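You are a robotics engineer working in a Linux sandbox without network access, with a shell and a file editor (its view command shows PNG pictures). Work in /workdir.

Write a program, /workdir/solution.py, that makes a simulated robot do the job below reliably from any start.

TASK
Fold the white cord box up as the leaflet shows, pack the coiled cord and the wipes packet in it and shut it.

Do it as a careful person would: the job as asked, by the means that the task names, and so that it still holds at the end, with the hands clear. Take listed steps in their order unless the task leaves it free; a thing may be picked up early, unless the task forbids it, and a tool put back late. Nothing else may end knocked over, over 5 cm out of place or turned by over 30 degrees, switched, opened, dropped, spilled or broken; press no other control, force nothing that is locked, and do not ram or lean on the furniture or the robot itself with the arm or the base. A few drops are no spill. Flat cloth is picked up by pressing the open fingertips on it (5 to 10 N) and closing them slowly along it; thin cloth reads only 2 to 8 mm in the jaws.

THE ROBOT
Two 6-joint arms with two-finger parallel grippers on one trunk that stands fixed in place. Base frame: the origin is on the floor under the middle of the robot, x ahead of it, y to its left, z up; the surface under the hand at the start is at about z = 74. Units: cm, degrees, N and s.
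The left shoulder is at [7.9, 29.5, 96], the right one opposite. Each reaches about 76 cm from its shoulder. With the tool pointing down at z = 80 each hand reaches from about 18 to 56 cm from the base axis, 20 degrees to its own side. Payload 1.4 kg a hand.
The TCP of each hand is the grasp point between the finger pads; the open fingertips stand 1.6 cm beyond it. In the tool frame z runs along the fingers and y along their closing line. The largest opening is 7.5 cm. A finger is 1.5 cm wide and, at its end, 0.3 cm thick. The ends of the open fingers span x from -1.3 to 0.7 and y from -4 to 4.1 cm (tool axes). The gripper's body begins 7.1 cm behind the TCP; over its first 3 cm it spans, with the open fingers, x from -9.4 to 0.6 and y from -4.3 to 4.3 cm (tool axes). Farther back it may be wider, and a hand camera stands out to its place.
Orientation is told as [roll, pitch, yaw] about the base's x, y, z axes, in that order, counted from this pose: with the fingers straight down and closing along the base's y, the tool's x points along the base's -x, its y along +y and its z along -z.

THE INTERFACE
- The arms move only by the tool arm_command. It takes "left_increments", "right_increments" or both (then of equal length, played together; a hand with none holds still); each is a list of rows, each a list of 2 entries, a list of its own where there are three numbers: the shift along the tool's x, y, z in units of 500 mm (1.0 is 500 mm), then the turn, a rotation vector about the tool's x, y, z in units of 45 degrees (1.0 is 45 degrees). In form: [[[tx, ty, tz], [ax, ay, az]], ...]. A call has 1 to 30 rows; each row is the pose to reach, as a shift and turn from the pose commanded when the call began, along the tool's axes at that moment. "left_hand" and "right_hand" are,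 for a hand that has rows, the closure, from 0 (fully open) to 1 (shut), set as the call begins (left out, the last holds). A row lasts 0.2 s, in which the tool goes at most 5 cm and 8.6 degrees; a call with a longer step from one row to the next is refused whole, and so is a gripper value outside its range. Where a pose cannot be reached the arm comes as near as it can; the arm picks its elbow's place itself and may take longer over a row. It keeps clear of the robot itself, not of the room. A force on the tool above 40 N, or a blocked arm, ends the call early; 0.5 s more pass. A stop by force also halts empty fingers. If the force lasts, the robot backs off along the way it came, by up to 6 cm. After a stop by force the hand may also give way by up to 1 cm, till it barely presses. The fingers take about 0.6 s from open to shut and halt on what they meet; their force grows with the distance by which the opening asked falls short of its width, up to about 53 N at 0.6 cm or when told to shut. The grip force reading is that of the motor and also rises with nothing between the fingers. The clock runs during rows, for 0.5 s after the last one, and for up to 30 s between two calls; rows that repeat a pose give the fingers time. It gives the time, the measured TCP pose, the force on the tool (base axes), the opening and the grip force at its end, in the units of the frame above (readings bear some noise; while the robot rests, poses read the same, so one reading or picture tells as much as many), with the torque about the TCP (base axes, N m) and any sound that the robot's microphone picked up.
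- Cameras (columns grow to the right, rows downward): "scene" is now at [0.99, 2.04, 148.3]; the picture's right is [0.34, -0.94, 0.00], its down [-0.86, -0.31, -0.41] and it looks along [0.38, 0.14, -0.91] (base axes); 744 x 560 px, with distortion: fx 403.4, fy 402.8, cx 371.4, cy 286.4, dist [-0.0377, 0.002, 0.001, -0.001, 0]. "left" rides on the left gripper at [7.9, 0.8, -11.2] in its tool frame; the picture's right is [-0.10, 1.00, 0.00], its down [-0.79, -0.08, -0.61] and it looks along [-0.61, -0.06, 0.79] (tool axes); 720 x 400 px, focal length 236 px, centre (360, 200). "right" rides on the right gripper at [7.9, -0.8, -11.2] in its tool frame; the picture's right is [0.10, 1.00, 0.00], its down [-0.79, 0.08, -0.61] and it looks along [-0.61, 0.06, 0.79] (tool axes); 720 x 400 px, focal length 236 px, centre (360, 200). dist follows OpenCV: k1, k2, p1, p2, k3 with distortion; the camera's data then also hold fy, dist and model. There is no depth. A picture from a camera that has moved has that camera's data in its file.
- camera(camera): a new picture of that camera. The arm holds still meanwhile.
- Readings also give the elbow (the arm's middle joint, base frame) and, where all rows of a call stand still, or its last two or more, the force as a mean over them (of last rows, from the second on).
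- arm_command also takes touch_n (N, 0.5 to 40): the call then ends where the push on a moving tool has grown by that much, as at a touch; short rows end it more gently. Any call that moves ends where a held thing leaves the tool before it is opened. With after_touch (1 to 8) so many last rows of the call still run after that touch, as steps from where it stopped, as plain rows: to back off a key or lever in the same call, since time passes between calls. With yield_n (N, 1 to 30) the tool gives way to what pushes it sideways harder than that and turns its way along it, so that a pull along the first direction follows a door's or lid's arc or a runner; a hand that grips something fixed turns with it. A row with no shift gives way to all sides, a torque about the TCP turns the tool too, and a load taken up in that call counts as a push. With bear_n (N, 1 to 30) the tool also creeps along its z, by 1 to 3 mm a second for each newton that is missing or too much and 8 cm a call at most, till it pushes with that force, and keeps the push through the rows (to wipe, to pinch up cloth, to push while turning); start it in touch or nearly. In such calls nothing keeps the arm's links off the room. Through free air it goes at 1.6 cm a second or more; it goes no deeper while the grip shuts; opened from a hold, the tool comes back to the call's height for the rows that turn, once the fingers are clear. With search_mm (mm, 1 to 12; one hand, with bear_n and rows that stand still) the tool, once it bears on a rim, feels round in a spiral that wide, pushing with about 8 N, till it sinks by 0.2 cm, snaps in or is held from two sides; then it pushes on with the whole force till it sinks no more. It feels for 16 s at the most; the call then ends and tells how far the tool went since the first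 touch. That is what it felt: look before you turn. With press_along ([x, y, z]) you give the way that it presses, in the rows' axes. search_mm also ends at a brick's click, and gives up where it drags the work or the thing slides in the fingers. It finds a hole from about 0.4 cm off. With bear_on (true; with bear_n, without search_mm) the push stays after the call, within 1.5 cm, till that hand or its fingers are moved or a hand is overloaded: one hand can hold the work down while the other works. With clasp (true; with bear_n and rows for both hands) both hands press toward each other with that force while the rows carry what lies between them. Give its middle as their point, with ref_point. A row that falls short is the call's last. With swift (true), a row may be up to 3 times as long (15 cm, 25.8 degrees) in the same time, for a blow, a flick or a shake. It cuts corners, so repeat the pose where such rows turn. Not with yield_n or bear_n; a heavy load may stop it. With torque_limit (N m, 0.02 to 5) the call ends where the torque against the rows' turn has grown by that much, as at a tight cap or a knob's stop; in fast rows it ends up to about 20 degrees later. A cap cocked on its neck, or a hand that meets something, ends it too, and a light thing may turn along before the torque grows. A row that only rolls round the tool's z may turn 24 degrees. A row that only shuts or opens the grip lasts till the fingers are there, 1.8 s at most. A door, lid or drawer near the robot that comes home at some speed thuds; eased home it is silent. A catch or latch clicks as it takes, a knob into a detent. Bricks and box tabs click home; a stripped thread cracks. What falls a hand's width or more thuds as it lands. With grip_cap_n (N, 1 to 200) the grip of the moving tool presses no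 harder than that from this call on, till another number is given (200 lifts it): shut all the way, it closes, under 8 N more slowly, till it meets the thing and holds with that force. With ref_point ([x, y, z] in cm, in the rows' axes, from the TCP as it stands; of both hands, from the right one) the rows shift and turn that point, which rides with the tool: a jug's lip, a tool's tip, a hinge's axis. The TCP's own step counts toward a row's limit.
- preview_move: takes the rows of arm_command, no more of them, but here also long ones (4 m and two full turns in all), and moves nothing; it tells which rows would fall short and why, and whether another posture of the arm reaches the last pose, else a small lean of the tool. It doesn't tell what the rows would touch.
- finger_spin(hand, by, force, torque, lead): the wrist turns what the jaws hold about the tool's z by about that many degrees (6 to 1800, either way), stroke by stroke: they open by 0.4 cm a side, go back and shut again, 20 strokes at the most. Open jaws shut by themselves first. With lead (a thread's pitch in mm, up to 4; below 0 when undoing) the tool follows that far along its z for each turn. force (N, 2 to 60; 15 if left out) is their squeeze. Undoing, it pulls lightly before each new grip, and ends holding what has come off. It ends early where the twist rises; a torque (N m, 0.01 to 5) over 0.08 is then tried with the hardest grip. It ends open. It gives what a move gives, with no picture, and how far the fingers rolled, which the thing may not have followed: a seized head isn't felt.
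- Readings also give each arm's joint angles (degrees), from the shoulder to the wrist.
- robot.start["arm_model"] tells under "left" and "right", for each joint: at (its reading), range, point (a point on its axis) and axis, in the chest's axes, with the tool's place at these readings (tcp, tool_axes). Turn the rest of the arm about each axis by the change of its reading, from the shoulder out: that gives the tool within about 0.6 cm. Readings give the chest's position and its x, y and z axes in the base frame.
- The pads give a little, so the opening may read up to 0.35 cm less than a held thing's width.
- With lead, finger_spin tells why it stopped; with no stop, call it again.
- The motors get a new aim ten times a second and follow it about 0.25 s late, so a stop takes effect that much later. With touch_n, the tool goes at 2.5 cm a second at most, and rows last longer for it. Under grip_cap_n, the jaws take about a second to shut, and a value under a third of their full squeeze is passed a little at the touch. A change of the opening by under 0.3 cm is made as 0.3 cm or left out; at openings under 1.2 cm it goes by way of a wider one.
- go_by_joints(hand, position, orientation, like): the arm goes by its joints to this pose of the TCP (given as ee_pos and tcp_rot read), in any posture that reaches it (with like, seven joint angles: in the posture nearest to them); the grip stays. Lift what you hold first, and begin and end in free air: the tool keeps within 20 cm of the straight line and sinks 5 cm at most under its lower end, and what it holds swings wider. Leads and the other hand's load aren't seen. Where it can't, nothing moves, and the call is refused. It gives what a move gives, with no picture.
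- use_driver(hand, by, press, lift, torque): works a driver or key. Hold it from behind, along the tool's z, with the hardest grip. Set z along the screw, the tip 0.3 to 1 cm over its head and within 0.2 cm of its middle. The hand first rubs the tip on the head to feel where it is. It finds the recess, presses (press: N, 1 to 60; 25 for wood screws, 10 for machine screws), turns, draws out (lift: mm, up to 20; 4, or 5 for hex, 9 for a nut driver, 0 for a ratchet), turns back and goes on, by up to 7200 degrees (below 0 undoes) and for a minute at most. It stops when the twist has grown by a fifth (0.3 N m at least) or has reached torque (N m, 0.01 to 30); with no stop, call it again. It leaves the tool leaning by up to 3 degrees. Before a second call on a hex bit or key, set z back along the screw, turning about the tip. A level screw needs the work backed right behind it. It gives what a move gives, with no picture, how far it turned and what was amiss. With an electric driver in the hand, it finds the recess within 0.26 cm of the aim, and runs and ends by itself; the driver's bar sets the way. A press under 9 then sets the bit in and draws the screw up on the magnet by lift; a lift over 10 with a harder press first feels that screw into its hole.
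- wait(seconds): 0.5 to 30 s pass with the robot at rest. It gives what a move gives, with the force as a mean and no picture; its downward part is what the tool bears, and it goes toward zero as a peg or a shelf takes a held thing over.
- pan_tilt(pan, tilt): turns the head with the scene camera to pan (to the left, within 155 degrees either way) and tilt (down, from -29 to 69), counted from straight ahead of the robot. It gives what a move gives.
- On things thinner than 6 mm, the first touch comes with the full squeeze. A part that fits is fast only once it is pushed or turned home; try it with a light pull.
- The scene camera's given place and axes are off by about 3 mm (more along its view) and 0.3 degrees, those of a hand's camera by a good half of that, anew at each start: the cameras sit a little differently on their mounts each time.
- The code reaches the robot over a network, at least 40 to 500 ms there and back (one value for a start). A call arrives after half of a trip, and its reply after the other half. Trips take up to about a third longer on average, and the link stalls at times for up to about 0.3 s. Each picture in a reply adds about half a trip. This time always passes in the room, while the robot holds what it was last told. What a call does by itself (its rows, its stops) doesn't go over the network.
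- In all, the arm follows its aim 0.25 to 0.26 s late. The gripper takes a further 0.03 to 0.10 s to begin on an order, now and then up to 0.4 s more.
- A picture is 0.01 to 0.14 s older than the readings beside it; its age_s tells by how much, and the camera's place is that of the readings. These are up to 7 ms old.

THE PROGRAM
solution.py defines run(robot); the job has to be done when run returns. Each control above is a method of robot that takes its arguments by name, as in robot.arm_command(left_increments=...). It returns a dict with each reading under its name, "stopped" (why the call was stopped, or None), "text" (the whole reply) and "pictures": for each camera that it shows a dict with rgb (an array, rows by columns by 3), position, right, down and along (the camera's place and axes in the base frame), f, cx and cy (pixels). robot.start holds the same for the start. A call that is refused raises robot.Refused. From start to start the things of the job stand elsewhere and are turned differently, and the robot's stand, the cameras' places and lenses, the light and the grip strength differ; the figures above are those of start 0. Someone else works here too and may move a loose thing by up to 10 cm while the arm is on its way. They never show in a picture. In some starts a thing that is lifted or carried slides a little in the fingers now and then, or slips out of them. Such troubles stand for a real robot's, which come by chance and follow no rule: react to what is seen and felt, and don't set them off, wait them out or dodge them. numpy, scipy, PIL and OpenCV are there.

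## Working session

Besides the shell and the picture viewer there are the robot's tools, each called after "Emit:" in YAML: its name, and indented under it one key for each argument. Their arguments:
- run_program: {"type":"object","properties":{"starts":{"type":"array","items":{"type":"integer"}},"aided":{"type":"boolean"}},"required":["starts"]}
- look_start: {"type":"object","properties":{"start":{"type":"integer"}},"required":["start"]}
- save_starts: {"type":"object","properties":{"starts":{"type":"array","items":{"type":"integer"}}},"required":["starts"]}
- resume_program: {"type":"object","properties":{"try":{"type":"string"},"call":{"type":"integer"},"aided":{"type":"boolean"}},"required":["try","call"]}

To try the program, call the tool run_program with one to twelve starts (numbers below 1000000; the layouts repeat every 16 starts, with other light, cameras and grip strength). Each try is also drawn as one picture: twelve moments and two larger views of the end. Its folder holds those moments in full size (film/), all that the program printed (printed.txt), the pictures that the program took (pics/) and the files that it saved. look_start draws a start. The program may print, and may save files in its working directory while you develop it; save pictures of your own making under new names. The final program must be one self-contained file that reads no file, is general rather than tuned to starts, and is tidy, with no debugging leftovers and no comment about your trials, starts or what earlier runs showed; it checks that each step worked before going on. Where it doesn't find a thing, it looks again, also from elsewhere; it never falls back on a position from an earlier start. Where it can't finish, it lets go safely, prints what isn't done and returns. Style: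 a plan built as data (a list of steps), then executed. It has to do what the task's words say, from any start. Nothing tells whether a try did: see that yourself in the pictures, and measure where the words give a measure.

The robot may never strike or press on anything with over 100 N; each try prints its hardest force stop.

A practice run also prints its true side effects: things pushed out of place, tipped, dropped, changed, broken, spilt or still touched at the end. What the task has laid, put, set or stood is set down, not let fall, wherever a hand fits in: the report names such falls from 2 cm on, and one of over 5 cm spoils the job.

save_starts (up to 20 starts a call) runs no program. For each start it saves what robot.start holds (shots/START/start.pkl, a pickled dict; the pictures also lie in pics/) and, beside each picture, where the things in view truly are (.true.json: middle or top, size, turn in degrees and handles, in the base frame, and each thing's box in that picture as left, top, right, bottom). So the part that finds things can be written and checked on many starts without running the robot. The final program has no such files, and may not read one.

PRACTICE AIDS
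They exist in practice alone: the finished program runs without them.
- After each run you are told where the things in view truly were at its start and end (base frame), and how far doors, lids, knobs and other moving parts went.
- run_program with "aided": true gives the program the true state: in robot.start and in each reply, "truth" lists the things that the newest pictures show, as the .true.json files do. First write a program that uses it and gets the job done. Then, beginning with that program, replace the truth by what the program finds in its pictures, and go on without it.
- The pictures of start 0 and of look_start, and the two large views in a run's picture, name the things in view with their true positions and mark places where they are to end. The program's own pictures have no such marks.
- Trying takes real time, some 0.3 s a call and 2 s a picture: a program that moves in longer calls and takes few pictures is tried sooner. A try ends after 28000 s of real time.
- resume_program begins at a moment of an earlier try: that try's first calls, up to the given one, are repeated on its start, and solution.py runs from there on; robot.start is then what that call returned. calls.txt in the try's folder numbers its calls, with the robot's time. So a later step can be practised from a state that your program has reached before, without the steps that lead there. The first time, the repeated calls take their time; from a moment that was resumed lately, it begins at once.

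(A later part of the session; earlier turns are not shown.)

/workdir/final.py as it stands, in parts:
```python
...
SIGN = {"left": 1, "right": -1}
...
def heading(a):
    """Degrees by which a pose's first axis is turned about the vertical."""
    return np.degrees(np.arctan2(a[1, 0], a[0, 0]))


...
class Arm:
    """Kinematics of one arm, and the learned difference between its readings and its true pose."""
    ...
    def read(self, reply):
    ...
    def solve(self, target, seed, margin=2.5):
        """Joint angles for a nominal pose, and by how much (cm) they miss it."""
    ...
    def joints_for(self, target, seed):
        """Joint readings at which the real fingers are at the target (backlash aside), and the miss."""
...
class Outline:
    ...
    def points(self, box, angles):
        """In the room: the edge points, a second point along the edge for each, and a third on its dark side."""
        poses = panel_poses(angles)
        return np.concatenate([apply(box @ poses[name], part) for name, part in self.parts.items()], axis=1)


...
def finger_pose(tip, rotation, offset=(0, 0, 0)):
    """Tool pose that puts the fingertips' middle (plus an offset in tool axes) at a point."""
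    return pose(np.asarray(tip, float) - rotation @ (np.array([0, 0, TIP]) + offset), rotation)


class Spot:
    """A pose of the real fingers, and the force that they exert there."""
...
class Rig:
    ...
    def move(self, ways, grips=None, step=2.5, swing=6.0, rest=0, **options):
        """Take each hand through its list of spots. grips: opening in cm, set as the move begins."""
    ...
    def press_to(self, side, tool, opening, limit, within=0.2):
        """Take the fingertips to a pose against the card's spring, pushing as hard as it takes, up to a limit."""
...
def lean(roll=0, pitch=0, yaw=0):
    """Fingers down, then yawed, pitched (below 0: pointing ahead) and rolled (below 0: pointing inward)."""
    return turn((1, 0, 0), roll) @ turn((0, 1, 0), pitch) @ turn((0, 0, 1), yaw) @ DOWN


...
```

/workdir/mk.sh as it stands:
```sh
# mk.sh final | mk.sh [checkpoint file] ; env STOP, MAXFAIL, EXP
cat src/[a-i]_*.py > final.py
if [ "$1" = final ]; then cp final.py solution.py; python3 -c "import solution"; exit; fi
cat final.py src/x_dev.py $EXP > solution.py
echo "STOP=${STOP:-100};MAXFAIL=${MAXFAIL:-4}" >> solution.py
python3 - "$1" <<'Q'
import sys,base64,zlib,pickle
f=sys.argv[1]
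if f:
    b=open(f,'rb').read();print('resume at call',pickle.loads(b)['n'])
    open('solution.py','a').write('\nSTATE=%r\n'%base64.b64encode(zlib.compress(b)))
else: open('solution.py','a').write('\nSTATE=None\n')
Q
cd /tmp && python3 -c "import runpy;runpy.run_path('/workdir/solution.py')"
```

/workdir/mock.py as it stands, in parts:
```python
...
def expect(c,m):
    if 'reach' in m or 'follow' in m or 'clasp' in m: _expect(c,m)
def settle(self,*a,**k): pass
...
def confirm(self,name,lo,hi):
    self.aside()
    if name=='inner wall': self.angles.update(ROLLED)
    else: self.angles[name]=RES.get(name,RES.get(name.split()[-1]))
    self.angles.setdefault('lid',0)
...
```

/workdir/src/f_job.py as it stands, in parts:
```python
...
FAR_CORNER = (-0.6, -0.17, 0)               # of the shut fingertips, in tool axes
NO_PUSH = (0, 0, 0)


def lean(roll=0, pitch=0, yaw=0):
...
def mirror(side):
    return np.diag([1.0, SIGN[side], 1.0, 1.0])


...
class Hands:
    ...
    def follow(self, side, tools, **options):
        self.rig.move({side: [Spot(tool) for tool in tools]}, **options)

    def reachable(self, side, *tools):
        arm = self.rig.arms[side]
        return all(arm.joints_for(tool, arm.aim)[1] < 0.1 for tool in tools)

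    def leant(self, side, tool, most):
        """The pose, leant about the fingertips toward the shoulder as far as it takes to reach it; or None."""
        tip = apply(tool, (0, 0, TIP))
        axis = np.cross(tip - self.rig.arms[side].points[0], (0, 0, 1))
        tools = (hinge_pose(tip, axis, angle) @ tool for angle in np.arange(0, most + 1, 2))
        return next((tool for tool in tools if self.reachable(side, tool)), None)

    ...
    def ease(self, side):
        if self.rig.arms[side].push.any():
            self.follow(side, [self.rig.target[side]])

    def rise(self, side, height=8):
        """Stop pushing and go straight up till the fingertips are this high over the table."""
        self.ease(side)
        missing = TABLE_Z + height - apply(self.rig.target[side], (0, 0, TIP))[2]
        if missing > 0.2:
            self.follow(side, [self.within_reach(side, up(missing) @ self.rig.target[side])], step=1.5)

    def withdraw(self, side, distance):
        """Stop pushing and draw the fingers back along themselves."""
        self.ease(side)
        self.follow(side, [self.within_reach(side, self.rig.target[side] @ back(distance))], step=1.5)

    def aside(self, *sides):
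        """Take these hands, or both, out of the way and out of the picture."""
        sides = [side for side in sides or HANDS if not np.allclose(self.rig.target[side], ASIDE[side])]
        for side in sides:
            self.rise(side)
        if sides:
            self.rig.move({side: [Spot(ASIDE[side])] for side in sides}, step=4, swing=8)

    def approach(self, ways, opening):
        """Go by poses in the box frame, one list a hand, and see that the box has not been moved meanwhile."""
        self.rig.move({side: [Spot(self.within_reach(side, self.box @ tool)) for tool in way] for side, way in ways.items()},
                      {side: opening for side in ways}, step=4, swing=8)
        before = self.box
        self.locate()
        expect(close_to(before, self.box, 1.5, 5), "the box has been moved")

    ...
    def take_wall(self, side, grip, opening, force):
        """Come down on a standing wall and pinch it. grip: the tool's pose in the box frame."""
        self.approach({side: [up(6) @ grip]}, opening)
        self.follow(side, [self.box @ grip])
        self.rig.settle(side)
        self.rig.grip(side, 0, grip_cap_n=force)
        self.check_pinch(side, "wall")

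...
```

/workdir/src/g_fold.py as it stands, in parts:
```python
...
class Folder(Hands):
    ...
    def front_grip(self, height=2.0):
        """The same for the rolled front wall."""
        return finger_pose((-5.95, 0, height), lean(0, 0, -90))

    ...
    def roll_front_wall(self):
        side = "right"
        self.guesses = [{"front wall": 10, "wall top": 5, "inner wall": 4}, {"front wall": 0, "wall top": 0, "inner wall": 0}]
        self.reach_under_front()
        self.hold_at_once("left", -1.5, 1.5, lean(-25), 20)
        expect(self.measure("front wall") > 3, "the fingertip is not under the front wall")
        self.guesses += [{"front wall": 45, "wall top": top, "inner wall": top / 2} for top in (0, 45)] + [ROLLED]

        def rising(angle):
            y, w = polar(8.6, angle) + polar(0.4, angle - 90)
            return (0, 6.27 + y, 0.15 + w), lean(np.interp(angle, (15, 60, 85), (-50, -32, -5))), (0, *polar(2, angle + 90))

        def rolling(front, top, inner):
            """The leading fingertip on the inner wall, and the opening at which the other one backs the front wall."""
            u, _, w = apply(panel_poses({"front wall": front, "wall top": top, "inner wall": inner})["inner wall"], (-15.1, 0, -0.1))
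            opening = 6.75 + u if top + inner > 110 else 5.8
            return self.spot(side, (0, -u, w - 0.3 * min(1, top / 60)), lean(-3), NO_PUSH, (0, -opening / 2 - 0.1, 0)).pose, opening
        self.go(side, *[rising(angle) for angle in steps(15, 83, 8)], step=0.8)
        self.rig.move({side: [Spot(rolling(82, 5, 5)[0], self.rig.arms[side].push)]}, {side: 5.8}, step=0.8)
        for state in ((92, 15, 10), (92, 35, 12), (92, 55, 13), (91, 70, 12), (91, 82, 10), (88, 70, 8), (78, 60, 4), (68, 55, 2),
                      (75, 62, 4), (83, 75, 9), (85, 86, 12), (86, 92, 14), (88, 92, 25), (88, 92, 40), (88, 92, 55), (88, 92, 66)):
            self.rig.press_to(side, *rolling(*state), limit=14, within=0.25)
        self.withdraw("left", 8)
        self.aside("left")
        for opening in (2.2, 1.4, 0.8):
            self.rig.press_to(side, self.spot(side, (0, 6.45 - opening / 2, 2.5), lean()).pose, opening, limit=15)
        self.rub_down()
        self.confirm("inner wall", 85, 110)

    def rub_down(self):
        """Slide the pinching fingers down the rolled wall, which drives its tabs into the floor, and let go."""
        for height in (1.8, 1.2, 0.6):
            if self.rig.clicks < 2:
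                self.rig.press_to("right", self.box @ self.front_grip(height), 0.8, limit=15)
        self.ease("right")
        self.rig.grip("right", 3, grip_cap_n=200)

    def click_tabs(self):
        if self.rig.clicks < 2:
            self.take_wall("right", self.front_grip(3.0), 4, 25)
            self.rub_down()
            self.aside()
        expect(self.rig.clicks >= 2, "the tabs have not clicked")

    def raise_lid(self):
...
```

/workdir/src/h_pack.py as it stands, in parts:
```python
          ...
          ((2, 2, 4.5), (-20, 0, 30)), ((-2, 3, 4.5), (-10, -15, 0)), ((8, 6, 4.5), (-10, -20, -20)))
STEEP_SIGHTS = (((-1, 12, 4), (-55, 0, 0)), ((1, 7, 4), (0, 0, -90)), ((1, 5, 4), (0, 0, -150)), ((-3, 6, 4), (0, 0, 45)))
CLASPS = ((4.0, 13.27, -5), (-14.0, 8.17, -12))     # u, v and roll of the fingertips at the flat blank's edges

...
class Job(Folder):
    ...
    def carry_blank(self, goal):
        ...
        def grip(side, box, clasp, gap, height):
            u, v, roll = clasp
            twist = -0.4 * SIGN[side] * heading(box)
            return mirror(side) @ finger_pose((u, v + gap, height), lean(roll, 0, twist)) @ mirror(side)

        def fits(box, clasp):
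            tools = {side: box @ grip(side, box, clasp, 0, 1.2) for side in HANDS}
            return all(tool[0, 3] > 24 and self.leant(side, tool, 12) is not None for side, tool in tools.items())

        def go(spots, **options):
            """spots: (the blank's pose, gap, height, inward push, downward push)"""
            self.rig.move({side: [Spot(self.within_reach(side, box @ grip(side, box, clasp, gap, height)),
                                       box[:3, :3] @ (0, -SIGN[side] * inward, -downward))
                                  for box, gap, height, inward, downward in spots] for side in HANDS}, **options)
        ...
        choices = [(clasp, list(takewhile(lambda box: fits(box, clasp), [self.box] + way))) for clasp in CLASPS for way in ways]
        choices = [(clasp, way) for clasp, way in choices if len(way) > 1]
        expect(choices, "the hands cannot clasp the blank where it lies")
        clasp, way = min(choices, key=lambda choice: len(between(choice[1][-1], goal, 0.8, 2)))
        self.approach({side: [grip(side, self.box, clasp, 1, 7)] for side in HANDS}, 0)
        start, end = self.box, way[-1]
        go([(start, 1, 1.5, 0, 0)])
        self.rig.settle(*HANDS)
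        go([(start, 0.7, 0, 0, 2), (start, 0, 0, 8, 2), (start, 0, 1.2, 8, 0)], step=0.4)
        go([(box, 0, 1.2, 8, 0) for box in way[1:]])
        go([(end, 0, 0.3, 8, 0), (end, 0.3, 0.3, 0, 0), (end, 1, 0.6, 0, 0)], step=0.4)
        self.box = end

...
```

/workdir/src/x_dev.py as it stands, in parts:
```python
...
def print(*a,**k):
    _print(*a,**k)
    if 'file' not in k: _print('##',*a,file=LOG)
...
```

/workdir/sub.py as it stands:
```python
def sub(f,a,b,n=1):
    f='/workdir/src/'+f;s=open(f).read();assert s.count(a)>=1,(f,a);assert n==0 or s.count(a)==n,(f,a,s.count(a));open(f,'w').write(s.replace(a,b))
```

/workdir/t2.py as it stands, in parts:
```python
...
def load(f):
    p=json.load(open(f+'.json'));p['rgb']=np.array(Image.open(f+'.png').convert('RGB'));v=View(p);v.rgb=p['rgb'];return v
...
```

```bash
cd /workdir && cat mock.py lg.sh; ls runs | tail -30
```

```text
import pickle,json,sys,time,traceback
src=open('final.py').read()
exec(src)
NEAR={1:26,6:30}
FAR=[61,74,63,67,69,67,78,69,62,63,69,64,69,64,63,69]
class Mock:
    class Refused(Exception): pass
    def __init__(s,st):
        s.start=st;s.arms={h:Arm(h,st) for h in HANDS};s.w={h:7.5 for h in HANDS};s.n=0;s.rows=0
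    def reply(s):
        r={'stopped':None,'text':''};s.n+=1
        for h,a in s.arms.items():
            r[h+'_ee_pos']=a.command[:3,3];r[h+'_tcp_rot']=Rotation.from_matrix(a.command[:3,:3]@DOWN).as_euler('xyz',degrees=True)
            q=np.zeros(7);q[JOINTS]=a.q;r[h+'_joint angles']=q;r[h+'_gripper_width']=s.w[h];r[h+'_ft_force']=[0,0,0]
        return r
    def arm_command(s,**k):
        for h,a in s.arms.items():
            if h+'_increments' in k:
                c=a.command;s.rows+=len(k[h+'_increments'])
                for t,r in k[h+'_increments']:
                    a.command=c@pose(np.array(t)*50,from_rotvec(np.array(r)*45));a.q,_=a.solve(a.command,a.q,margin=0)
            if h+'_hand' in k: s.w[h]=7.5*(1-k[h+'_hand'])
        return s.reply()
    def wait(s,**k): return s.reply()
_expect=expect
def expect(c,m):
    if 'reach' in m or 'follow' in m or 'clasp' in m: _expect(c,m)
def settle(self,*a,**k): pass
Rig.settle=settle;Rig.sight=lambda *a:True;Rig.hand_view=lambda *a:None
Rig.press_to=lambda self,side,tool,opening,limit,within=0:self.move({side:[Spot(tool)]},{side:opening})
RES={'side':80,'ear':91,'wing':88,'back wall':43}
def confirm(self,name,lo,hi):
    self.aside()
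    if name=='inner wall': self.angles.update(ROLLED)
    else: self.angles[name]=RES.get(name,RES.get(name.split()[-1]))
    self.angles.setdefault('lid',0)
Job.is_packed=lambda *a:True;Hands.confirm=confirm;Hands.locate=lambda s:None;Hands.measure=lambda s,n:10
Job.spot_thing=lambda s,n,v,l=0:(lambda f:f if -85<heading(f)<95 else f@flat_pose(0,0,180))(s.lying[n])
_pd=Job.put_down
def put_down(s,name,tools,o):
    _pd(s,name,tools,o);s.lying[name]=flat_pose(*(tools[-1]@inverse(s.g))[:2,3],heading(tools[-1]@inverse(s.g)),TABLE_Z);OUT.append('%s->%s'%(name[0],s.lying[name][:2,3].round().astype(int)))
Job.put_down=put_down
_pu=Job.pick_up
def pick_up(s,*a): s.g=_pu(s,*a);return s.g
Job.pick_up=pick_up
_cb=Job.carry_blank
def cb(s,g): _cb(s,g);OUT.append('carry->%s %.0f'%(s.box[:2,3].round().astype(int),heading(s.box)))
Job.carry_blank=cb
RIGHT={8:-20,9:-20}
for s in map(int,sys.argv[1:]) if sys.argv[1:] else range(16):
    st=pickle.load(open(f'shots/{s}/start.pkl','rb'));tr={t['name']:t for t in json.load(open(f'shots/{s}/pics/000_scene.true.json'))['things']}
    for c in HANDS: tr={**{t['name']:t for t in json.load(open(f'shots/{s}/pics/000_{c}.true.json'))['things']},**tr}
    job=Job(Mock(st));OUT=[];t0=time.time()
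    job.rig.move({side: [Spot(ASIDE[side])] for side in HANDS}, step=4)
    b=tr['white cord box'];job.box=flat_pose(*b['centre'][:2],(b['yaw']+90+180)%360-180,TABLE_Z)
    job.lying={n:flat_pose(*tr[k]['centre'][:2],tr[k]['yaw'],TABLE_Z) for n,k in(('cord','coiled cord'),('wipes','wipes packet'))}
    table=job.table=Table.__new__(Table);table.near=NEAR.get(s,20);table.far=FAR[s];table.right=RIGHT.get(s,min(-24,job.lying['wipes'][1,3]-5))
    def find_mat(v): return (MAP[...,0]>table.near)&(MAP[...,0]<table.far)&(MAP[...,1]>table.right)&(MAP[...,1]<48)
    import inspect,textwrap
    a=src.index('        x = max(33, table.near + 7)');exec(textwrap.dedent(src[a:src.index('        for name in THINGS',a)]).replace('self','job'))
    for st in PLAN[1:]:
        try:
            if st[1]: job.arrange(st[1])
            st[2](job,*st[3:])
        except Failure as e:
            OUT.append('FAIL[%s: %s @%s]'%(st[0],e,[f.lineno for f in traceback.extract_tb(e.__traceback__)][1:3]));job.let_go()
            job.angles.update(ROLLED if 'roll' in st[0] else {'back wall':43,'lid':0} if 'raise' in st[0] else {})
    print(s,job.rig.robot.n,job.rig.robot.rows,'%.0fs'%(time.time()-t0),' '.join(OUT),flush=True)
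# lg.sh run from to
awk -v a=$2 -v b=$3 '{n=($1=="STOP"||$1=="SOUND")?$2:$1; if(n~/^[0-9]+$/)c=n+0; if(c>=a&&c<=b)print}' runs/$1/log.txt | sed "s/roll_front_wall/roll/; s/ t0//g; ${4:-s/ C(.*//}" | cut -c1-${W:-190}
035_start4
036_start4
037_start4
038_start4
039_start4
040_start4
041_start4
042_start4
043_start4
044_start4
045_start4
046_start4
047_start4
048_start4
049_start4
050_start4
051_start4
052_start4
053_start4
054_start4
055_start4
056_start4
057_start4
058_start4
059_start0
059_start1
059_start6
059_start9
060_start0
061_start0
```

```bash
cd /workdir && cat runs/059_start1/printed.txt | head -20; grep -n "pick_up" runs/059_start1/log.txt | head -14 | cut -c1-170; grep -n "joint angles" runs/059_start1/calls.txt | head -3; head -c 600 runs/059_start1/calls.txt; cat reach2.py | head -30
```

```text
Could not gauge the left hand in steep poses: the left arm cannot reach [58. 19. 84.].
Could not let go: the left arm cannot reach [58. 19. 84.].
  at call 71  | 40.3 -8.0 74.1 y7.8 t0
Could not gauge the left hand in steep poses: a move was cut short: stopped in row 2 (left hand): the force on the tool passed its limit at 40 N (the readings are from after the stop); the commanded pose is now the measured one.
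  at call 83  | 40.3 -8.0 74.1 y7.8 t0
Could not gauge the left hand in steep poses: the wipes no longer lie there.
  at call 110  | 40.3 -8.0 74.1 y7.8 t0
calls 110  | 40.3 -8.0 74.1 y7.8 t0 C(45.9 41.0 74.8 y75 t0) W(39.9 -31.7 74.8 y-30 t0) None
43:51 arrange:1308>clear_away>pick_up:1404  l(21.1 23.8 7.4) e(0.8 -0.3 0.1) p(0 0 0) w4.00 |  | 40.3 -8.0 74.1 y7.9 t0 C(55.3 22.2 74.8 y104 t0) W(39.9 -31.7 74.8 y-30 t
45:54 arrange:1308>clear_away>pick_up:1412  l(20.1 24.0 3.4) e(-0.6 -0.0 0.1) p(0 0 0) w4.00 |  | 40.3 -8.0 74.1 y7.9 t0 C(55.3 22.2 74.8 y104 t0) W(39.9 -31.7 74.8 y-30 
46:55 arrange:1308>clear_away>pick_up:1413  l(20.9 24.2 2.6) e(0.2 0.1 -0.7) p(0 0 0) w4.00 |  | 40.3 -8.0 74.1 y7.9 t0 C(55.3 22.2 74.8 y104 t0) W(39.9 -31.7 74.8 y-30 t
47:56 arrange:1308>clear_away>pick_up:1413  l(20.5 23.9 2.8) e(-0.2 -0.1 -0.5) p(0 0 0) w4.00 |  | 40.3 -8.0 74.1 y7.9 t0 C(55.3 22.2 74.8 y104 t0) W(39.9 -31.7 74.8 y-30
48:57 arrange:1308>clear_away>pick_up:1413  l(20.7 24.1 4.0) e(0.1 0.1 0.7) p(0 0 0) w4.00 |  | 40.3 -8.0 74.1 y7.9 t0 C(55.3 22.2 74.8 y104 t0) W(39.9 -31.7 74.8 y-30 t0
49:58 arrange:1308>clear_away>pick_up:1413  l(20.9 23.8 4.1) e(0.2 -0.3 0.8) p(0 0 0) w4.00 |  | 40.3 -8.0 74.1 y7.9 t0 C(55.3 22.2 74.8 y104 t0) W(39.9 -31.7 74.8 y-30 t
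50:59 arrange:1308>clear_away>pick_up:1413  l(20.2 24.3 1.8) e(-0.4 0.2 -1.5) p(0 0 0) w4.00 |  | 40.3 -8.0 74.1 y7.9 t0 C(55.3 22.2 74.8 y104 t0) W(39.9 -31.7 74.8 y-30 
51:60 arrange:1308>clear_away>pick_up:1414  l(20.5 24.2 0.8) e(-0.2 0.2 0.5) p(0 0 0) w4.00 |  | 40.3 -8.0 74.1 y7.9 t0 C(55.3 22.2 74.8 y104 t0) W(39.9 -31.7 74.8 y-30 t
52:61 arrange:1308>clear_away>pick_up:1415  l(20.8 24.1 0.7) e(0.2 0.0 0.4) p(0 0 0) w1.36 |  | 40.3 -8.0 74.1 y7.9 t0 C(55.4 22.3 74.8 y102 t0) W(39.9 -31.7 74.8 y-30 t0
53:62 arrange:1308>clear_away>pick_up:1415  l(20.8 24.1 0.7) e(0.2 0.0 0.4) p(0 0 0) w1.36 |  | 40.3 -8.0 74.1 y7.9 t0 C(55.4 22.3 74.8 y102 t0) W(39.9 -31.7 74.8 y-30 t0
69:73 arrange:1308>clear_away>pick_up:1404  l(20.6 24.0 7.2) e(0.6 -0.4 -0.1) p(0 0 0) w3.97 |  | 40.3 -8.0 74.1 y7.9 t0 C(55.2 22.4 74.8 y101 t0) W(39.9 -31.7 74.8 y-30 
71:76 arrange:1308>clear_away>pick_up:1412  l(19.6 24.4 3.1) e(-0.8 0.0 -0.2) p(0 0 0) w3.97 |  | 40.3 -8.0 74.1 y7.9 t0 C(55.2 22.4 74.8 y101 t0) W(39.9 -31.7 74.8 y-30 
72:77 arrange:1308>clear_away>pick_up:1413  l(19.1 24.9 1.8) e(-1.2 0.6 -1.5) p(0 0 0) w3.97 |  | 40.3 -8.0 74.1 y7.9 t0 C(55.2 22.4 74.8 y101 t0) W(39.9 -31.7 74.8 y-30 
73:78 arrange:1308>clear_away>pick_up:1413  l(19.7 24.4 2.4) e(-0.6 0.0 -0.9) p(0 0 0) w3.97 |  | 40.3 -8.0 74.1 y7.9 t0 C(55.2 22.4 74.8 y101 t0) W(39.9 -31.7 74.8 y-30 
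1 2.0 s arm_command
2 3.2 s pan_tilt
3 4.2 s wait
4 4.3 s camera
5 4.8 s camera
6 5.1 s camera
7 7.8 s arm_command
8 8.9 s wait
9 8.9 s camera
10 11.1 s arm_command
11 12.1 s wait
12 12.2 s camera
13 14.4 s arm_command
14 15.5 s wait
15 15.6 s camera
16 18.6 s arm_command
17 19.7 s wait
18 19.8 s camera
19 21.5 s arm_command
20 22.5 s wait
21 22.6 s camera
22 24.2 s arm_command
23 25.2 s wait
24 25.3 s camera
25 26.7 s arm_command
26 29.4 s arm_command
27 29.5 s camera
28 29.7 s camera
29 32.4 s arm_command
30 33.4 s wait
31 33.5 s camera
32 35.5 s arm_command
33 36.6 s wait
34 36.7 s camera
3import pickle,numpy as np
from solution import *
st=pickle.load(open('shots/4/start.pkl','rb'))
arm=Arm('left',st)
def wing(box,wall,angle,beta,tilt=0):
    name=wall+' lid wing';s=SIGN[wall]
    p=box@panel_poses({'back wall':beta,name:angle})[name]
    radial,up=s*p[:3,1],p[:3,0]
    return finger_pose(apply(p,(19,s*10.8,.15)),np.c_[-radial,np.cross(up,radial),-up]@turn((0,1,0),tilt))
for beta in (50,65,80):
  for x0,y0 in ((33,-1),(37,-1),(40,-1),(40,-6),(37,-6),(37,4),(43,-3)):
    box=flat_pose(x0,y0,90,74);out=[]
    for wall in ('left','right'):
        ok=[]
        for rng in (range(75,-1,-5),range(75,181,5)):
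            q=arm.solve(wing(box,wall,75,beta,5),np.array([-30,30,80,60,0,0.]))[0]
            q=arm.solve(wing(box,wall,75,beta,5),arm.q)[0]
            for a in rng:
                q,m=arm.solve(wing(box,wall,a,beta,np.interp(a,(100,160),(0,12))),q)
                if m>0.1: break
                ok.append(a)
        out.append((min(ok),max(ok)) if ok else None)
    print(beta,x0,y0,out)
print(arm.limits)
```

```bash
cd /workdir && cat > /tmp/e.py <<'E'
import pickle,numpy as np
exec(open('final.py').read())
st=pickle.load(open('shots/4/start.pkl','rb'))
a=Arm('left',st);print(a.limits,a.points[0])
for lean_ in (0,10,20):
  print(lean_,end=': ')
  for x in range(42,64,1):
    t=finger_pose((x,30,74.3),lean(0,-lean_))
    q,m=a.solve(t,a.q)
    if m<.1: print(x,'%.0f'%q[2],end='; ')
  print()
E
python3 /tmp/e.py
```

```text
[[-148.  173.]
 [ -88.  118.]
 [   2.  175.]
 [ -88.   88.]
 [   2.  178.]
 [-118.  118.]] [ 5.98 29.98 91.9 ]
0: 42 97; 43 94; 44 90; 45 86; 46 83; 47 79; 48 74; 49 70; 50 65; 51 59; 52 53; 53 46; 54 37; 55 19; 
10: 42 111; 43 108; 44 105; 45 102; 46 99; 47 95; 48 92; 49 88; 50 84; 51 81; 52 76; 53 72; 54 67; 55 62; 56 56; 57 50; 58 42; 59 31; 
20: 42 124; 43 121; 44 118; 45 115; 46 113; 47 110; 48 107; 49 104; 50 100; 51 97; 52 94; 53 90; 54 87; 55 83; 56 79; 57 75; 58 70; 59 65; 60 60; 61 54; 62 47; 63 38; 
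```

```bash
cd /workdir && grep -n "==== " runs/058_start4/log.txt | sed -n 23,30p | cut -c1-150; A=$(grep "==== step 11" runs/058_start4/log.txt | head -1 | sed 's/.*call \([0-9]*\).*/\1/'); B=$(grep "==== step 13" runs/058_start4/log.txt | head -1 | sed 's/.*call \([0-9]*\).*/\1/'); W=150 bash lg.sh 058_start4 $((A+14)) $B 's/ C(.*//; s/Lb9. Rb9. //; s/ | [0-9.]* -*[0-9.]* 7.*//; s/ p(/p(/; s/ e(/e(/' | awk 'NR%2==0' | head -70
```

```text
304:==== step 10 fold in the right front ear call 302 t 729
327:==== end 10 True  | 31.5 -0.9 74.2 y86.3 t0 C(46.8 41.1 74.8 y74 t0) W(52.3 -21.9 74.8 y180 t0)
328:==== step 11 roll the front wall over the ears call 324 t 794
440:==== end 11 True F90 T70 | 31.7 -0.2 74.2 y85.9 t0 C(46.8 41.1 74.8 y74 t0) W(52.3 -21.9 74.8 y180 t0)
441:==== step 12 click the tabs home call 435 t 1008
470:==== end 12 False Rf90 Lb90 F90 T73 I106 | 31.8 -0.1 74.1 y85.8 t0 C(46.8 41.1 74.8 y74 t0) W(52.3 -21.9 74.8 y180 t0)
472:==== step 12 click the tabs home call 462 t 1055
490:==== end 12 True Rf90 Lb90 F90 T79 I100 | 31.7 -0.3 74.2 y85.9 t0 C(46.8 41.1 74.8 y74 t0) W(52.3 -21.9 74.8 y180 t0)
339 roll:1073>hold>approach:944  l(-1.6 1.8 7.8)e(-0.1 0.3 -0.2)p(0 0 0) w0.00 | Ls76 Rs76 Lf86 Rf83 F2 T2 I2 B2 D2
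341 roll:1073>hold:956  l(-2.1 1.9 1.8)e(-0.6 0.4 -0.2)p(0 0 0) w0.00 | Ls76 Rs76 Lf86 Rf83 F2 T2 I2 B2 D2
343 LOC 32.1 -0.3 y86.3 Ls70 Rs77 Lf87 Rf96 Lb89 Rb89 F11 T3 I3 || Ls76 Rs77 Lf86 Rf83 Lb91 Rb88 F10 T5 I4
345 roll:1087  r(0.2 9.3 9.0)e(0.2 -0.7 0.2)p(-0 -2 0) w5.76 | Ls75 Rs77 Lf92 Rf88 Lb91 Rb88 F86 T6 I5
347 roll:1090  r(0.1 7.4 8.6)e(0.1 -0.2 0.2)p(-0 -2 -0) w5.74 | Ls75 Rs77 Lf105 Rf109 Lb91 Rb88 F94 T10 I8
349 roll:1090  r(0.1 6.3 7.8)e(0.1 0.1 0.3)p(-0 -2 -1) w5.74 | Ls74 Rs77 Lf118 Rf128 Lb91 Rb88 F96 T20 I13
351 roll:1090  r(0.0 6.1 7.5)e(0.0 -0.2 -0.0)p(0 -2 -3) w5.76 | Ls72 Rs77 Lf119 Rf133 Lb91 Rb88 F97 T26 I13
353 roll:1090  r(-0.0 5.1 6.0)e(-0.0 -0.1 0.7)p(0 -2 -3) w5.74 | Ls73 Rs77 Lf124 Rf138 Lb91 Rb88 F98 T50 I13
355 roll:1090  r(-0.0 5.0 5.6)e(-0.0 -0.2 0.3)p(0 -3 -9) w5.74 | Ls75 Rs77 Lf128 Rf138 Lb91 Rb88 F98 T55 I13
357 roll:1090  r(-0.0 5.0 5.4)e(-0.0 -0.2 0.1)p(0 -3 -11) w5.74 | Ls76 Rs77 Lf130 Rf136 Lb91 Rb88 F98 T57 I13
359 roll:1090  r(-0.0 4.9 5.2)e(-0.0 -0.1 0.7)p(1 -3 -14) w5.72 | Ls77 Rs77 Lf131 Rf136 Lb91 Rb88 F97 T60 I13
361 roll:1090  r(-0.1 4.9 5.2)e(-0.1 -0.2 0.6)p(0 -2 -14) w5.72 | Ls78 Rs77 Lf133 Rf134 Lb91 Rb88 F97 T61 I13
363 roll:1090  r(0.1 5.2 5.3)e(0.1 -0.4 -0.5)p(0 -2 -14) w5.76 | Ls78 Rs78 Lf133 Rf135 Lb91 Rb88 F97 T63 I12
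365 roll:1090  r(0.1 5.4 5.5)e(0.1 -0.2 -0.3)p(1 0 -9) w5.76 | Ls78 Rs78 Lf132 Rf131 Lb91 Rb88 F96 T64 I11
367 roll:1090  r(0.0 8.1 6.2)e(0.0 0.9 -0.9)p(1 1 -8) w5.76 | Ls75 Rs78 Lf96 Rf94 Lb91 Rb88 F82 T60 I6
369 roll:1090  r(-0.1 7.5 6.9)e(-0.1 0.3 -0.2)p(-0 -1 -1) w5.76 | Ls75 Rs78 Lf97 Rf95 Lb91 Rb88 F88 T43 I3
371 roll:1090  r(-0.3 8.6 7.8)e(-0.3 -0.3 0.1)p(-0 -1 -0) w5.76 | Ls75 Rs78 Lf92 Rf87 Lb91 Rb88 F77 T41 I3
373 roll:1090  r(-0.2 7.5 7.2)e(-0.2 -0.0 0.1)p(0 -1 -0) w5.76 | Ls75 Rs78 Lf93 Rf92 Lb91 Rb88 F86 T43 I2
375 roll:1090  r(-0.2 5.9 5.9)e(-0.2 -0.0 0.2)p(0 -1 -3) w5.76 | Ls80 Rs80 Lf110 Rf109 Lb91 Rb88 F93 T59 I8
377 roll:1090  r(-0.2 5.7 5.4)e(-0.2 0.2 0.8)p(1 -2 -4) w5.74 | Ls82 Rs82 Lf112 Rf111 Lb91 Rb88 F93 T64 I13
379 roll:1090  r(-0.2 5.7 5.0)e(-0.2 0.2 0.4)p(1 -4 -13) w5.72 | Ls84 Rs84 Lf114 Rf112 Lb91 Rb88 F92 T67 I16
381 roll:1090  r(-0.2 5.7 4.9)e(-0.2 0.2 0.3)p(1 -3 -14) w5.72 | Ls86 Rs86 Lf114 Rf113 Lb91 Rb88 F92 T71 I17
383 roll:1090  r(-0.2 5.8 4.7)e(-0.2 0.2 0.7)p(1 -3 -14) w5.72 | Ls87 Rs87 Lf114 Rf113 Lb91 Rb88 F92 T73 I17
385 roll:1090  r(-0.2 5.7 4.6)e(-0.2 0.2 0.6)p(1 -3 -14) w5.72 | Ls88 Rs88 Lf115 Rf113 Lb91 Rb88 F92 T75 I17
387 roll:1090  r(-0.2 4.9 4.4)e(-0.2 0.1 1.1)p(1 -4 -14) w4.16 | Ls91 Rs90 Lf115 Rf114 Lb91 Rb88 F92 T80 I17
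389 roll:1090  r(-0.2 4.9 4.3)e(-0.2 0.1 1.0)p(1 -3 -14) w4.18 | Ls92 Rs91 Lf115 Rf114 Lb91 Rb88 F92 T81 I17
391 roll:1090  r(-0.2 4.9 4.3)e(-0.2 0.1 1.0)p(1 -3 -14) w4.18 | Ls92 Rs92 Lf115 Rf114 Lb91 Rb88 F92 T82 I17
393 roll:1090  r(-0.3 4.7 4.1)e(-0.3 -0.2 1.6)p(1 -3 -14) w3.74 | Ls92 Rs92 Lf114 Rf114 Lb91 Rb88 F92 T82 I18
395 roll:1090  r(-0.2 4.7 4.1)e(-0.2 -0.2 1.6)p(1 -3 -14) w3.74 | Ls92 Rs92 Lf114 Rf113 Lb91 Rb88 F92 T82 I18
397 roll:1090  r(-0.2 4.5 4.0)e(-0.2 -0.8 2.2)p(1 -3 -14) w3.14 | Ls92 Rs92 Lf113 Rf112 Lb91 Rb88 F91 T82 I18
399 roll:1090  r(-0.3 4.5 4.0)e(-0.3 -0.8 2.2)p(1 -2 -14) w3.12 | Ls92 Rs92 Lf112 Rf112 Lb91 Rb88 F91 T82 I19
401 roll:1090  r(-0.3 4.5 4.0)e(-0.3 -0.8 2.1)p(1 -2 -14) w3.12 | Ls92 Rs92 Lf111 Rf111 Lb91 Rb88 F91 T81 I20
403 roll:1090  r(-0.3 4.6 3.9)e(-0.3 -0.9 2.4)p(1 -2 -14) w3.02 | Ls92 Rs92 Lf110 Rf110 Lb91 Rb88 F91 T80 I22
405 roll:1090  r(-0.5 4.7 3.8)e(-0.5 -0.9 2.3)p(1 -2 -14) w2.98 | Ls92 Rs92 Lf110 Rf110 Lb91 Rb88 F91 T80 I24
407 roll:1091>withdraw>ease:920  l(-1.5 1.8 0.3)e(-0.2 0.4 0.0)p(0 0 0) w0.00 | Ls92 Rs92 Lf108 Rf108 Lb91 Rb88 F91 T78 I27
409 roll:1092>aside>rise:927  l(-1.2 4.8 7.9)e(0.1 0.1 -0.1)p(0 0 0) w0.00 | Ls92 Rs92 Lf107 Rf107 Lb91 Rb88 F91 T76 I34
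411 roll:1094  r(-0.2 5.1 1.0)e(-0.2 -0.2 -1.5)p(1 -2 -14) w2.36 | Ls90 Rs90 Lf90 Rf90 Lb91 Rb88 F89 T96 I64
413 roll:1094  r(0.2 5.6 2.2)e(0.2 0.3 -0.3)p(0 0 -3) w2.32 | Ls90 Rs90 Lf90 Rf90 Lb91 Rb88 F89 T96 I64 B2
415 roll:1094  r(-0.2 5.4 2.4)e(-0.2 0.0 -0.1)p(-0 -0 0) w2.30 | Ls90 Rs90 Lf90 Rf90 Lb91 Rb88 F89 T96 I64
417 roll:1094  r(0.0 5.7 2.6)e(0.0 -0.1 0.1)p(0 1 1) w1.60 | Ls90 Rs90 Lf90 Rf90 Lb91 Rb88 F89 T78 I91 B4 D2
419 roll:1094  r(-0.2 6.2 2.5)e(-0.2 0.1 0.0)p(-0 -0 1) w0.86 | Ls88 Rs88 Lf90 Rf90 Lb90 Rb87 F90 T71 I110
421 roll:1094  r(-0.2 6.1 2.4)e(-0.2 0.1 -0.1)p(-0 -0 -0) w0.86 | Ls88 Rs88 Lf90 Rf90 Lb90 Rb87 F90 T70 I110
423 roll:1095>rub_down:1102  r(0.1 5.8 1.9)e(0.1 -0.1 0.1)p(0 -0 1) w0.86 | Ls88 Rs88 Lf90 Rf90 Lb90 Rb87 F90 T70 I110
425 roll:1095>rub_down:1102  r(-0.1 5.8 1.2)e(-0.1 -0.1 0.0)p(0 -0 0) w0.86 | Ls88 Rs88 Lf90 Rf90 Lb90 Rb87 F90 T70 I110
427 roll:1095>rub_down:1102  r(0.0 5.9 1.2)e(0.0 -0.0 0.6)p(0 -1 -2) w0.86 | Ls88 Rs88 Lf90 Rf90 Lb90 Rb87 F90 T70 I110
429 roll:1095>rub_down:1102  r(0.1 6.0 1.1)e(0.1 0.0 0.5)p(0 -1 -8) w0.86 | Ls88 Rs88 Lf90 Rf90 Lb90 Rb87 F90 T70 I110
431 roll:1095>rub_down>ease:920  r(-0.1 5.8 1.2)e(-0.1 -0.1 0.6)p(0 0 0) w0.86 | Ls88 Rs88 Lf90 Rf90 Lb90 Rb87 F90 T71 I110
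433 confirm:872>aside>rise:927  r(0.3 5.7 8.1)e(0.3 -0.3 0.1)p(0 0 0) w2.96 | Ls88 Rs88 Lf90 Rf90 Lb90 Rb87 F90 T70 I108
435 LOC 32.3 -0.4 y86.0 Ls88 Rs88 Lf87 Rf96 Lb88 Rb85 F90 T82 I97 || F90 T70
==== step 12 click the tabs home call 435 t 1008
437 LOC 32.3 -0.4 y86.0 Ls88 Rs88 Lf88 Rf95 Lb88 Rb86 F90 T82 I97 || Ls88 Rs88 Lf90 Rf90 Lb90 Rb87 F90 T70 I108
439 click_tabs:1108>take_wall:964  r(0.1 5.9 2.7)e(0.1 -0.1 -0.3)p(0 0 0) w3.96 | Ls88 Rs88 Lf90 Rf90 Lb90 Rb87 F90 T70 I108
441 click_tabs:1108>take_wall:965  r(0.1 5.9 3.2)e(0.1 -0.1 0.2)p(0 0 0) w0.86 | Ls88 Rs88 Lf90 Rf90 Lb90 Rb87 F90 T69 I111
443 click_tabs:1109>rub_down:1102  r(0.1 5.8 3.0)e(0.1 -0.2 1.2)p(0 0 0) w0.86 | Ls88 Rs88 Lf90 Rf90 Lb90 Rb87 F90 T69 I111
445 click_tabs:1109>rub_down:1102  r(0.1 5.8 2.8)e(0.1 -0.1 1.0)p(0 -2 -12) w0.86 | Ls88 Rs88 Lf90 Rf90 Lb90 Rb87 F90 T69 I111
447 click_tabs:1109>rub_down:1102  r(0.1 5.9 2.7)e(0.1 -0.1 0.9)p(0 -2 -15) w0.86 | Ls88 Rs88 Lf90 Rf90 Lb90 Rb87 F90 T69 I111
449 click_tabs:1109>rub_down:1102  r(-0.0 5.8 2.6)e(-0.0 -0.1 1.4)p(0 -3 -15) w0.86 | Ls88 Rs88 Lf90 Rf90 Lb90 Rb87 F90 T69 I111
451 click_tabs:1109>rub_down:1102  r(0.0 5.8 2.6)e(0.0 -0.1 1.4)p(0 -3 -15) w0.86 | Ls88 Rs88 Lf90 Rf90 Lb90 Rb87 F90 T71 I109
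453 click_tabs:1109>rub_down:1102  r(-0.1 5.7 2.6)e(-0.1 -0.2 2.0)p(0 -3 -15) w0.86 | Ls88 Rs88 Lf90 Rf90 Lb90 Rb87 F90 T71 I109
455 click_tabs:1109>rub_down:1102  r(-0.1 5.9 2.4)e(-0.1 -0.1 1.8)p(0 -3 -15) w0.86 | Ls88 Rs88 Lf90 Rf90 Lb90 Rb87 F90 T72 I108
457 click_tabs:1109>rub_down:1102  r(-0.1 5.9 2.4)e(-0.1 -0.1 1.8)p(0 -3 -15) w0.88 | Ls88 Rs88 Lf90 Rf90 Lb90 Rb87 F90 T73 I107
459 click_tabs:1109>rub_down:1104  r(-0.6 6.4 0.4)e(-0.6 0.5 -0.2)p(0 0 0) w2.98 | Ls88 Rs88 Lf90 Rf90 Lb90 Rb87 F90 T73 I106
461 click_tabs:1110>aside:940  r(0.5 34.6 24.4)e(0.4 -0.0 0.0)p(0 0 0) w2.98 | Rf90 Lb90 F90 T73 I106
462 let_go:1463>aside:940  l(-4.8 35.1 24.4)e(0.0 -0.1 0.0)p(0 0 0) w0.00 r(-0.0 34.7 24.5) e(-0.1 0.0 0.1) p(0 0 0) w2.98 | Rf90 Lb90 F90 T73 I106
##   at call 462 Rf90 Lb90 F90 T73 I106
463 click_tabs:1108>take_wall>approach:944  r(-0.5 6.2 8.9)e(-0.5 0.3 -0.1)p(0 0 0) w3.98 | Ls88 Rs88 Lf90 Rf90 Lb90 Rb87 F90 T73 I106
465 click_tabs:1108>take_wall:963  r(-0.8 6.2 3.1)e(-0.8 0.3 0.1)p(0 0 0) w3.98 | Ls88 Rs88 Lf90 Rf90 Lb90 Rb87 F90 T73 I106
467 click_tabs:1108>take_wall:964  r(-0.1 6.0 3.1)e(-0.1 0.1 0.1)p(0 0 0) w3.98 | Ls88 Rs88 Lf90 Rf90 Lb90 Rb87 F90 T73 I106
469 click_tabs:1108>take_wall:965  r(-0.3 6.2 3.1)e(-0.3 0.2 0.1)p(0 0 0) w0.88 | Ls88 Rs88 Lf90 Rf90 Lb90 Rb87 F90 T74 I106
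471 click_tabs:1109>rub_down:1102  r(-0.2 6.1 2.8)e(-0.2 0.2 1.0)p(0 -1 -5) w0.88 | Ls88 Rs88 Lf90 Rf90 Lb90 Rb87 F90 T74 I106
```

```bash
cd /workdir && cat > /tmp/p.py <<'E'
from sub import sub
sub('h_pack.py',"STEEP_SIGHTS = (((-1, 12, 4), (-55, 0, 0)), ((1, 7, 4), (0, 0, -90)), ((1, 5, 4), (0, 0, -150)), ((-3, 6, 4), (0, 0, 45)))",
"STEEP_SIGHTS = (((-1, 12, 6), (-55, 0, 0)), ((-3, 6, 4), (0, 0, 45)), ((1, 7, 4), (0, 0, -90)), ((1, 5, 4), (0, 0, -150)))")
sub('h_pack.py',"CLASPS = ((4.0, 13.27, -5), (-14.0, 8.17, -12))     # u, v and roll of the fingertips at the flat blank's edges",
"CLASPS = (4.0, -4.5)                        # where along its sides the flat blank may be clasped")
sub('h_pack.py',"""            u, v, roll = clasp
            twist = -0.4 * SIGN[side] * heading(box)
            return mirror(side) @ finger_pose((u, v + gap, height), lean(roll, 0, twist)) @ mirror(side)
""","""            twist = -0.4 * SIGN[side] * heading(box)
            return mirror(side) @ finger_pose((clasp, 13.27 + gap, height), lean(-5, 0, twist)) @ mirror(side)
""")
sub('h_pack.py',"self.leant(side, tool, 12) is not None","self.leant(side, tool, 20) is not None")
sub('h_pack.py',"go([(start, 0.7, 0, 0, 2), (start, 0, 0, 8, 2), (start, 0, 1.2, 8, 0)], step=0.4)","go([(start, 0.7, -0.1, 0, 3), (start, 0, -0.1, 8, 3), (start, 0, 1.2, 8, 0)], step=0.4)")
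sub('f_job.py',"""        return all(arm.joints_for(tool, arm.aim)[1] < 0.1 for tool in tools)""",
"""        return all(miss < 0.1 and q[2] > ELBOW_BENT for q, miss in (arm.joints_for(tool, arm.aim) for tool in tools))""")
sub('f_job.py',"NO_PUSH = (0, 0, 0)\n","NO_PUSH = (0, 0, 0)\nELBOW_BENT = 40                             # degrees; a straighter arm is hard to steer\n")
sub('g_fold.py',"""["inner wall"], (-15.1, 0, -0.1))""","""["inner wall"], (-15.5, 0, -0.1))""")
sub('g_fold.py',"""        for state in ((92, 15, 10), (92, 35, 12), (92, 55, 13), (91, 70, 12), (91, 82, 10), (88, 70, 8), (78, 60, 4), (68, 55, 2),
                      (75, 62, 4), (83, 75, 9), (85, 86, 12), (86, 92, 14), (88, 92, 25), (88, 92, 40), (88, 92, 55), (88, 92, 66)):
            self.rig.press_to(side, *rolling(*state), limit=14, within=0.25)
""","""        for state in ((92, 15, 10), (93, 30, 12), (93, 44, 12), (86, 50, 10), (84, 62, 12), (83, 76, 12), (83, 88, 14),
                      (84, 92, 26), (86, 92, 40), (88, 92, 55), (88, 92, 66)):
            self.rig.press_to(side, *rolling(*state), limit=14, within=0.25)
""")
sub('g_fold.py',"""        self.rub_down()
        self.confirm("inner wall", 85, 110)

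    def rub_down(self):
        \"\"\"Slide the pinching fingers down the rolled wall, which drives its tabs into the floor, and let go.\"\"\"
        for height in (1.8, 1.2, 0.6):
            if self.rig.clicks < 2:
                self.rig.press_to("right", self.box @ self.front_grip(height), 0.8, limit=15)
        self.ease("right")
        self.rig.grip("right", 3, grip_cap_n=200)

    def click_tabs(self):
        if self.rig.clicks < 2:
            self.take_wall("right", self.front_grip(3.0), 4, 25)
            self.rub_down()
            self.aside()
        expect(self.rig.clicks >= 2, "the tabs have not clicked")
""","""        self.ease(side)
        self.rig.grip(side, 3)
        self.confirm("inner wall", 85, 115)

    def click_tabs(self):
        \"\"\"Press on top of the rolled wall, which drives its tabs into their slots in the floor.\"\"\"
        side, upright = "right", lean(0, 0, -90)
        for v in (0, 4.5, -4.5):
            if self.rig.clicks < 2:
                self.approach({side: [finger_pose((-5.85, v, 8), upright)]}, 0)
                self.follow(side, [self.box @ finger_pose((-5.85, v, 5.9), upright)])
                self.rig.settle(side, within=0.12)
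                tool = self.box @ finger_pose((-5.85, v, 5.1), upright)
                self.rig.move({side: [Spot(tool), Spot(tool, (0, 0, -15))]}, step=0.4, rest=2)
                self.rig.move({side: [Spot(tool, (0, 0, -28))]}, rest=2)
                self.rise(side)
        self.aside()
        expect(self.rig.clicks >= 2, "the tabs have not clicked")
""")
E
python3 /tmp/p.py; STOP=13 MAXFAIL=1 bash mk.sh runs/058_start4/ck_11.pkl; (python3 mock.py > /tmp/mock.txt 2>&1 &)
```

```text
resume at call 324
```

Emit:
resume_program:
  try: "058_start4"
  call: 324
  aided: true

```text
start 4: the program ran to its end; ended at 616 s after 65 calls; force stops 0; side effects: none; picture: runs/062_start4/film.png
truly, at the start (base frame, cm): white cord box middle [37.6, 4.7, 74.1], turned -91.0 degrees; coiled cord middle [48.0, 26.0, 74.8], turned 103.0 degrees; white cord box inside top [37.8, 4.7, 74.3], turned -91.0 degrees; wipes packet middle [33.4, -21.0, 74.8], turned 142.0 degrees; white cord box right front ear middle [28.6, -6.0, 74.1], turned to -0.0 degrees (shut 90.0, open 0.0); white cord box right side middle [37.5, -6.1, 74.1], turned to -0.0 degrees (shut 90.0, open 0.0); white cord box right back ear middle [46.0, -6.1, 74.1], turned to 0.0 degrees (shut 90.0, open 0.0); white cord box front wall middle [29.0, 4.8, 74.1], turned to -0.0 degrees (shut 90.0, open 0.0); white cord box left front ear middle [28.9, 15.5, 74.1], turned to -0.0 degrees (shut 90.0, open 0.0); white cord box wall top middle [26.3, 4.8, 74.1], turned to -0.0 degrees (shut 90.0, open 0.0); white cord box inner wall middle [23.6, 4.8, 74.1], turned to 0.0 degrees (shut 90.0, open 0.0); white cord box left side middle [37.7, 15.5, 74.1], turned to -0.0 degrees (shut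 90.0, open 0.0); white cord box back wall middle [46.2, 4.6, 74.1], turned to -0.0 degrees (shut 90.0, open 0.0); white cord box right lid wing middle [54.5, -5.2, 74.1], turned to 0.0 degrees (shut 90.0, open 0.0); white cord box left back ear middle [46.3, 15.3, 74.1], turned to 0.0 degrees (shut 90.0, open 0.0); white cord box lid middle [54.3, 4.5, 74.1], turned to -0.0 degrees (shut 90.0, open 0.0)
truly, at the end (base frame, cm): white cord box middle [31.6, 2.4, 74.2], turned -3.0 degrees; coiled cord middle [46.8, 41.1, 74.8], turned 74.0 degrees; white cord box inside top [31.6, 2.6, 74.3], turned -3.0 degrees; wipes packet middle [52.3, -21.9, 74.8], turned 180.0 degrees; orange patch cord middle [34.3, -41.0, 74.2]; white cord box lid flap middle [32.8, 26.7, 74.2], turned to 0.5 degrees (shut 90.0, open 0.0); blue patch cord middle [33.9, -50.4, 74.2]; white cord box lid middle [32.4, 19.1, 74.2], turned to 0.0 degrees (shut 90.0, open 0.0); white cord box left lid wing middle [22.7, 19.9, 74.2], turned to 1.2 degrees (shut 90.0, open 0.0); orange plug middle [47.9, -38.6, 74.5], turned -90.0 degrees; orange plug middle [47.9, -43.4, 74.5], turned -90.0 degrees; blue plug middle [47.5, -48.0, 74.5], turned -90.0 degrees; white cord box right lid wing middle [42.1, 18.9, 74.2], turned to 0.7 degrees (shut 90.0, open 0.0); white cord box inner wall middle [31.1, -6.0, 81.1], turned to 1.3 degrees (shut 90.0, open 0.0); white cord box wall top middle [31.1, -6.3, 78.5], turned to 39.6 degrees (shut 90.0, open 0.0); white cord box left back ear middle [25.5, 8.7, 77.1], turned to 88.5 degrees (shut 90.0, open 0.0)
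truly, parts that move: white cord box right front ear turns from 90 (shut) to 0 (open) degrees: -0 at the start, -7.1 to 153.7 on the way, 87.1 at the end; white cord box right side turns from 90 (shut) to 0 (open) degrees: -0 at the start, -0 to 138 on the way, 75.9 at the end; white cord box right back ear turns from 90 (shut) to 0 (open) degrees: 0 at the start, -7.1 to 163 on the way, 86.9 at the end; white cord box front wall turns from 90 (shut) to 0 (open) degrees: -0 at the start, -0 to 99.4 on the way, 57.4 at the end; white cord box left front ear turns from 90 (shut) to 0 (open) degrees: -0 at the start, -7 to 164.2 on the way, 92 at the end; white cord box wall top turns from 90 (shut) to 0 (open) degrees: -0 at the start, -0 to 69.9 on the way, 39.6 at the end; white cord box inner wall turns from 90 (shut) to 0 (open) degrees: 0 at the start, 0 to 13.2 on the way, 1.3 at the end; white cord box left side turns from 90 (shut) to 0 (open) degrees: -0 at the start, -0.2 to 137.9 on the way, 75.8 at the end
Could not roll the front wall over the ears: a move was cut short: left hand out of reach, approached as far as the arm can: row 5 (row 5: the arm would meet the other arm; short by 0.9 cm and 2.0 degrees).
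  at call 389 Lb88 T40 | 31.6 2.4 74.2 y0.0 t0
calls 389 Lb88 T40 | 31.6 2.4 74.2 y0.0 t0 C(46.8 41.1 74.8 y74 t0) W(52.3 -21.9 74.8 y180 t0) None
```

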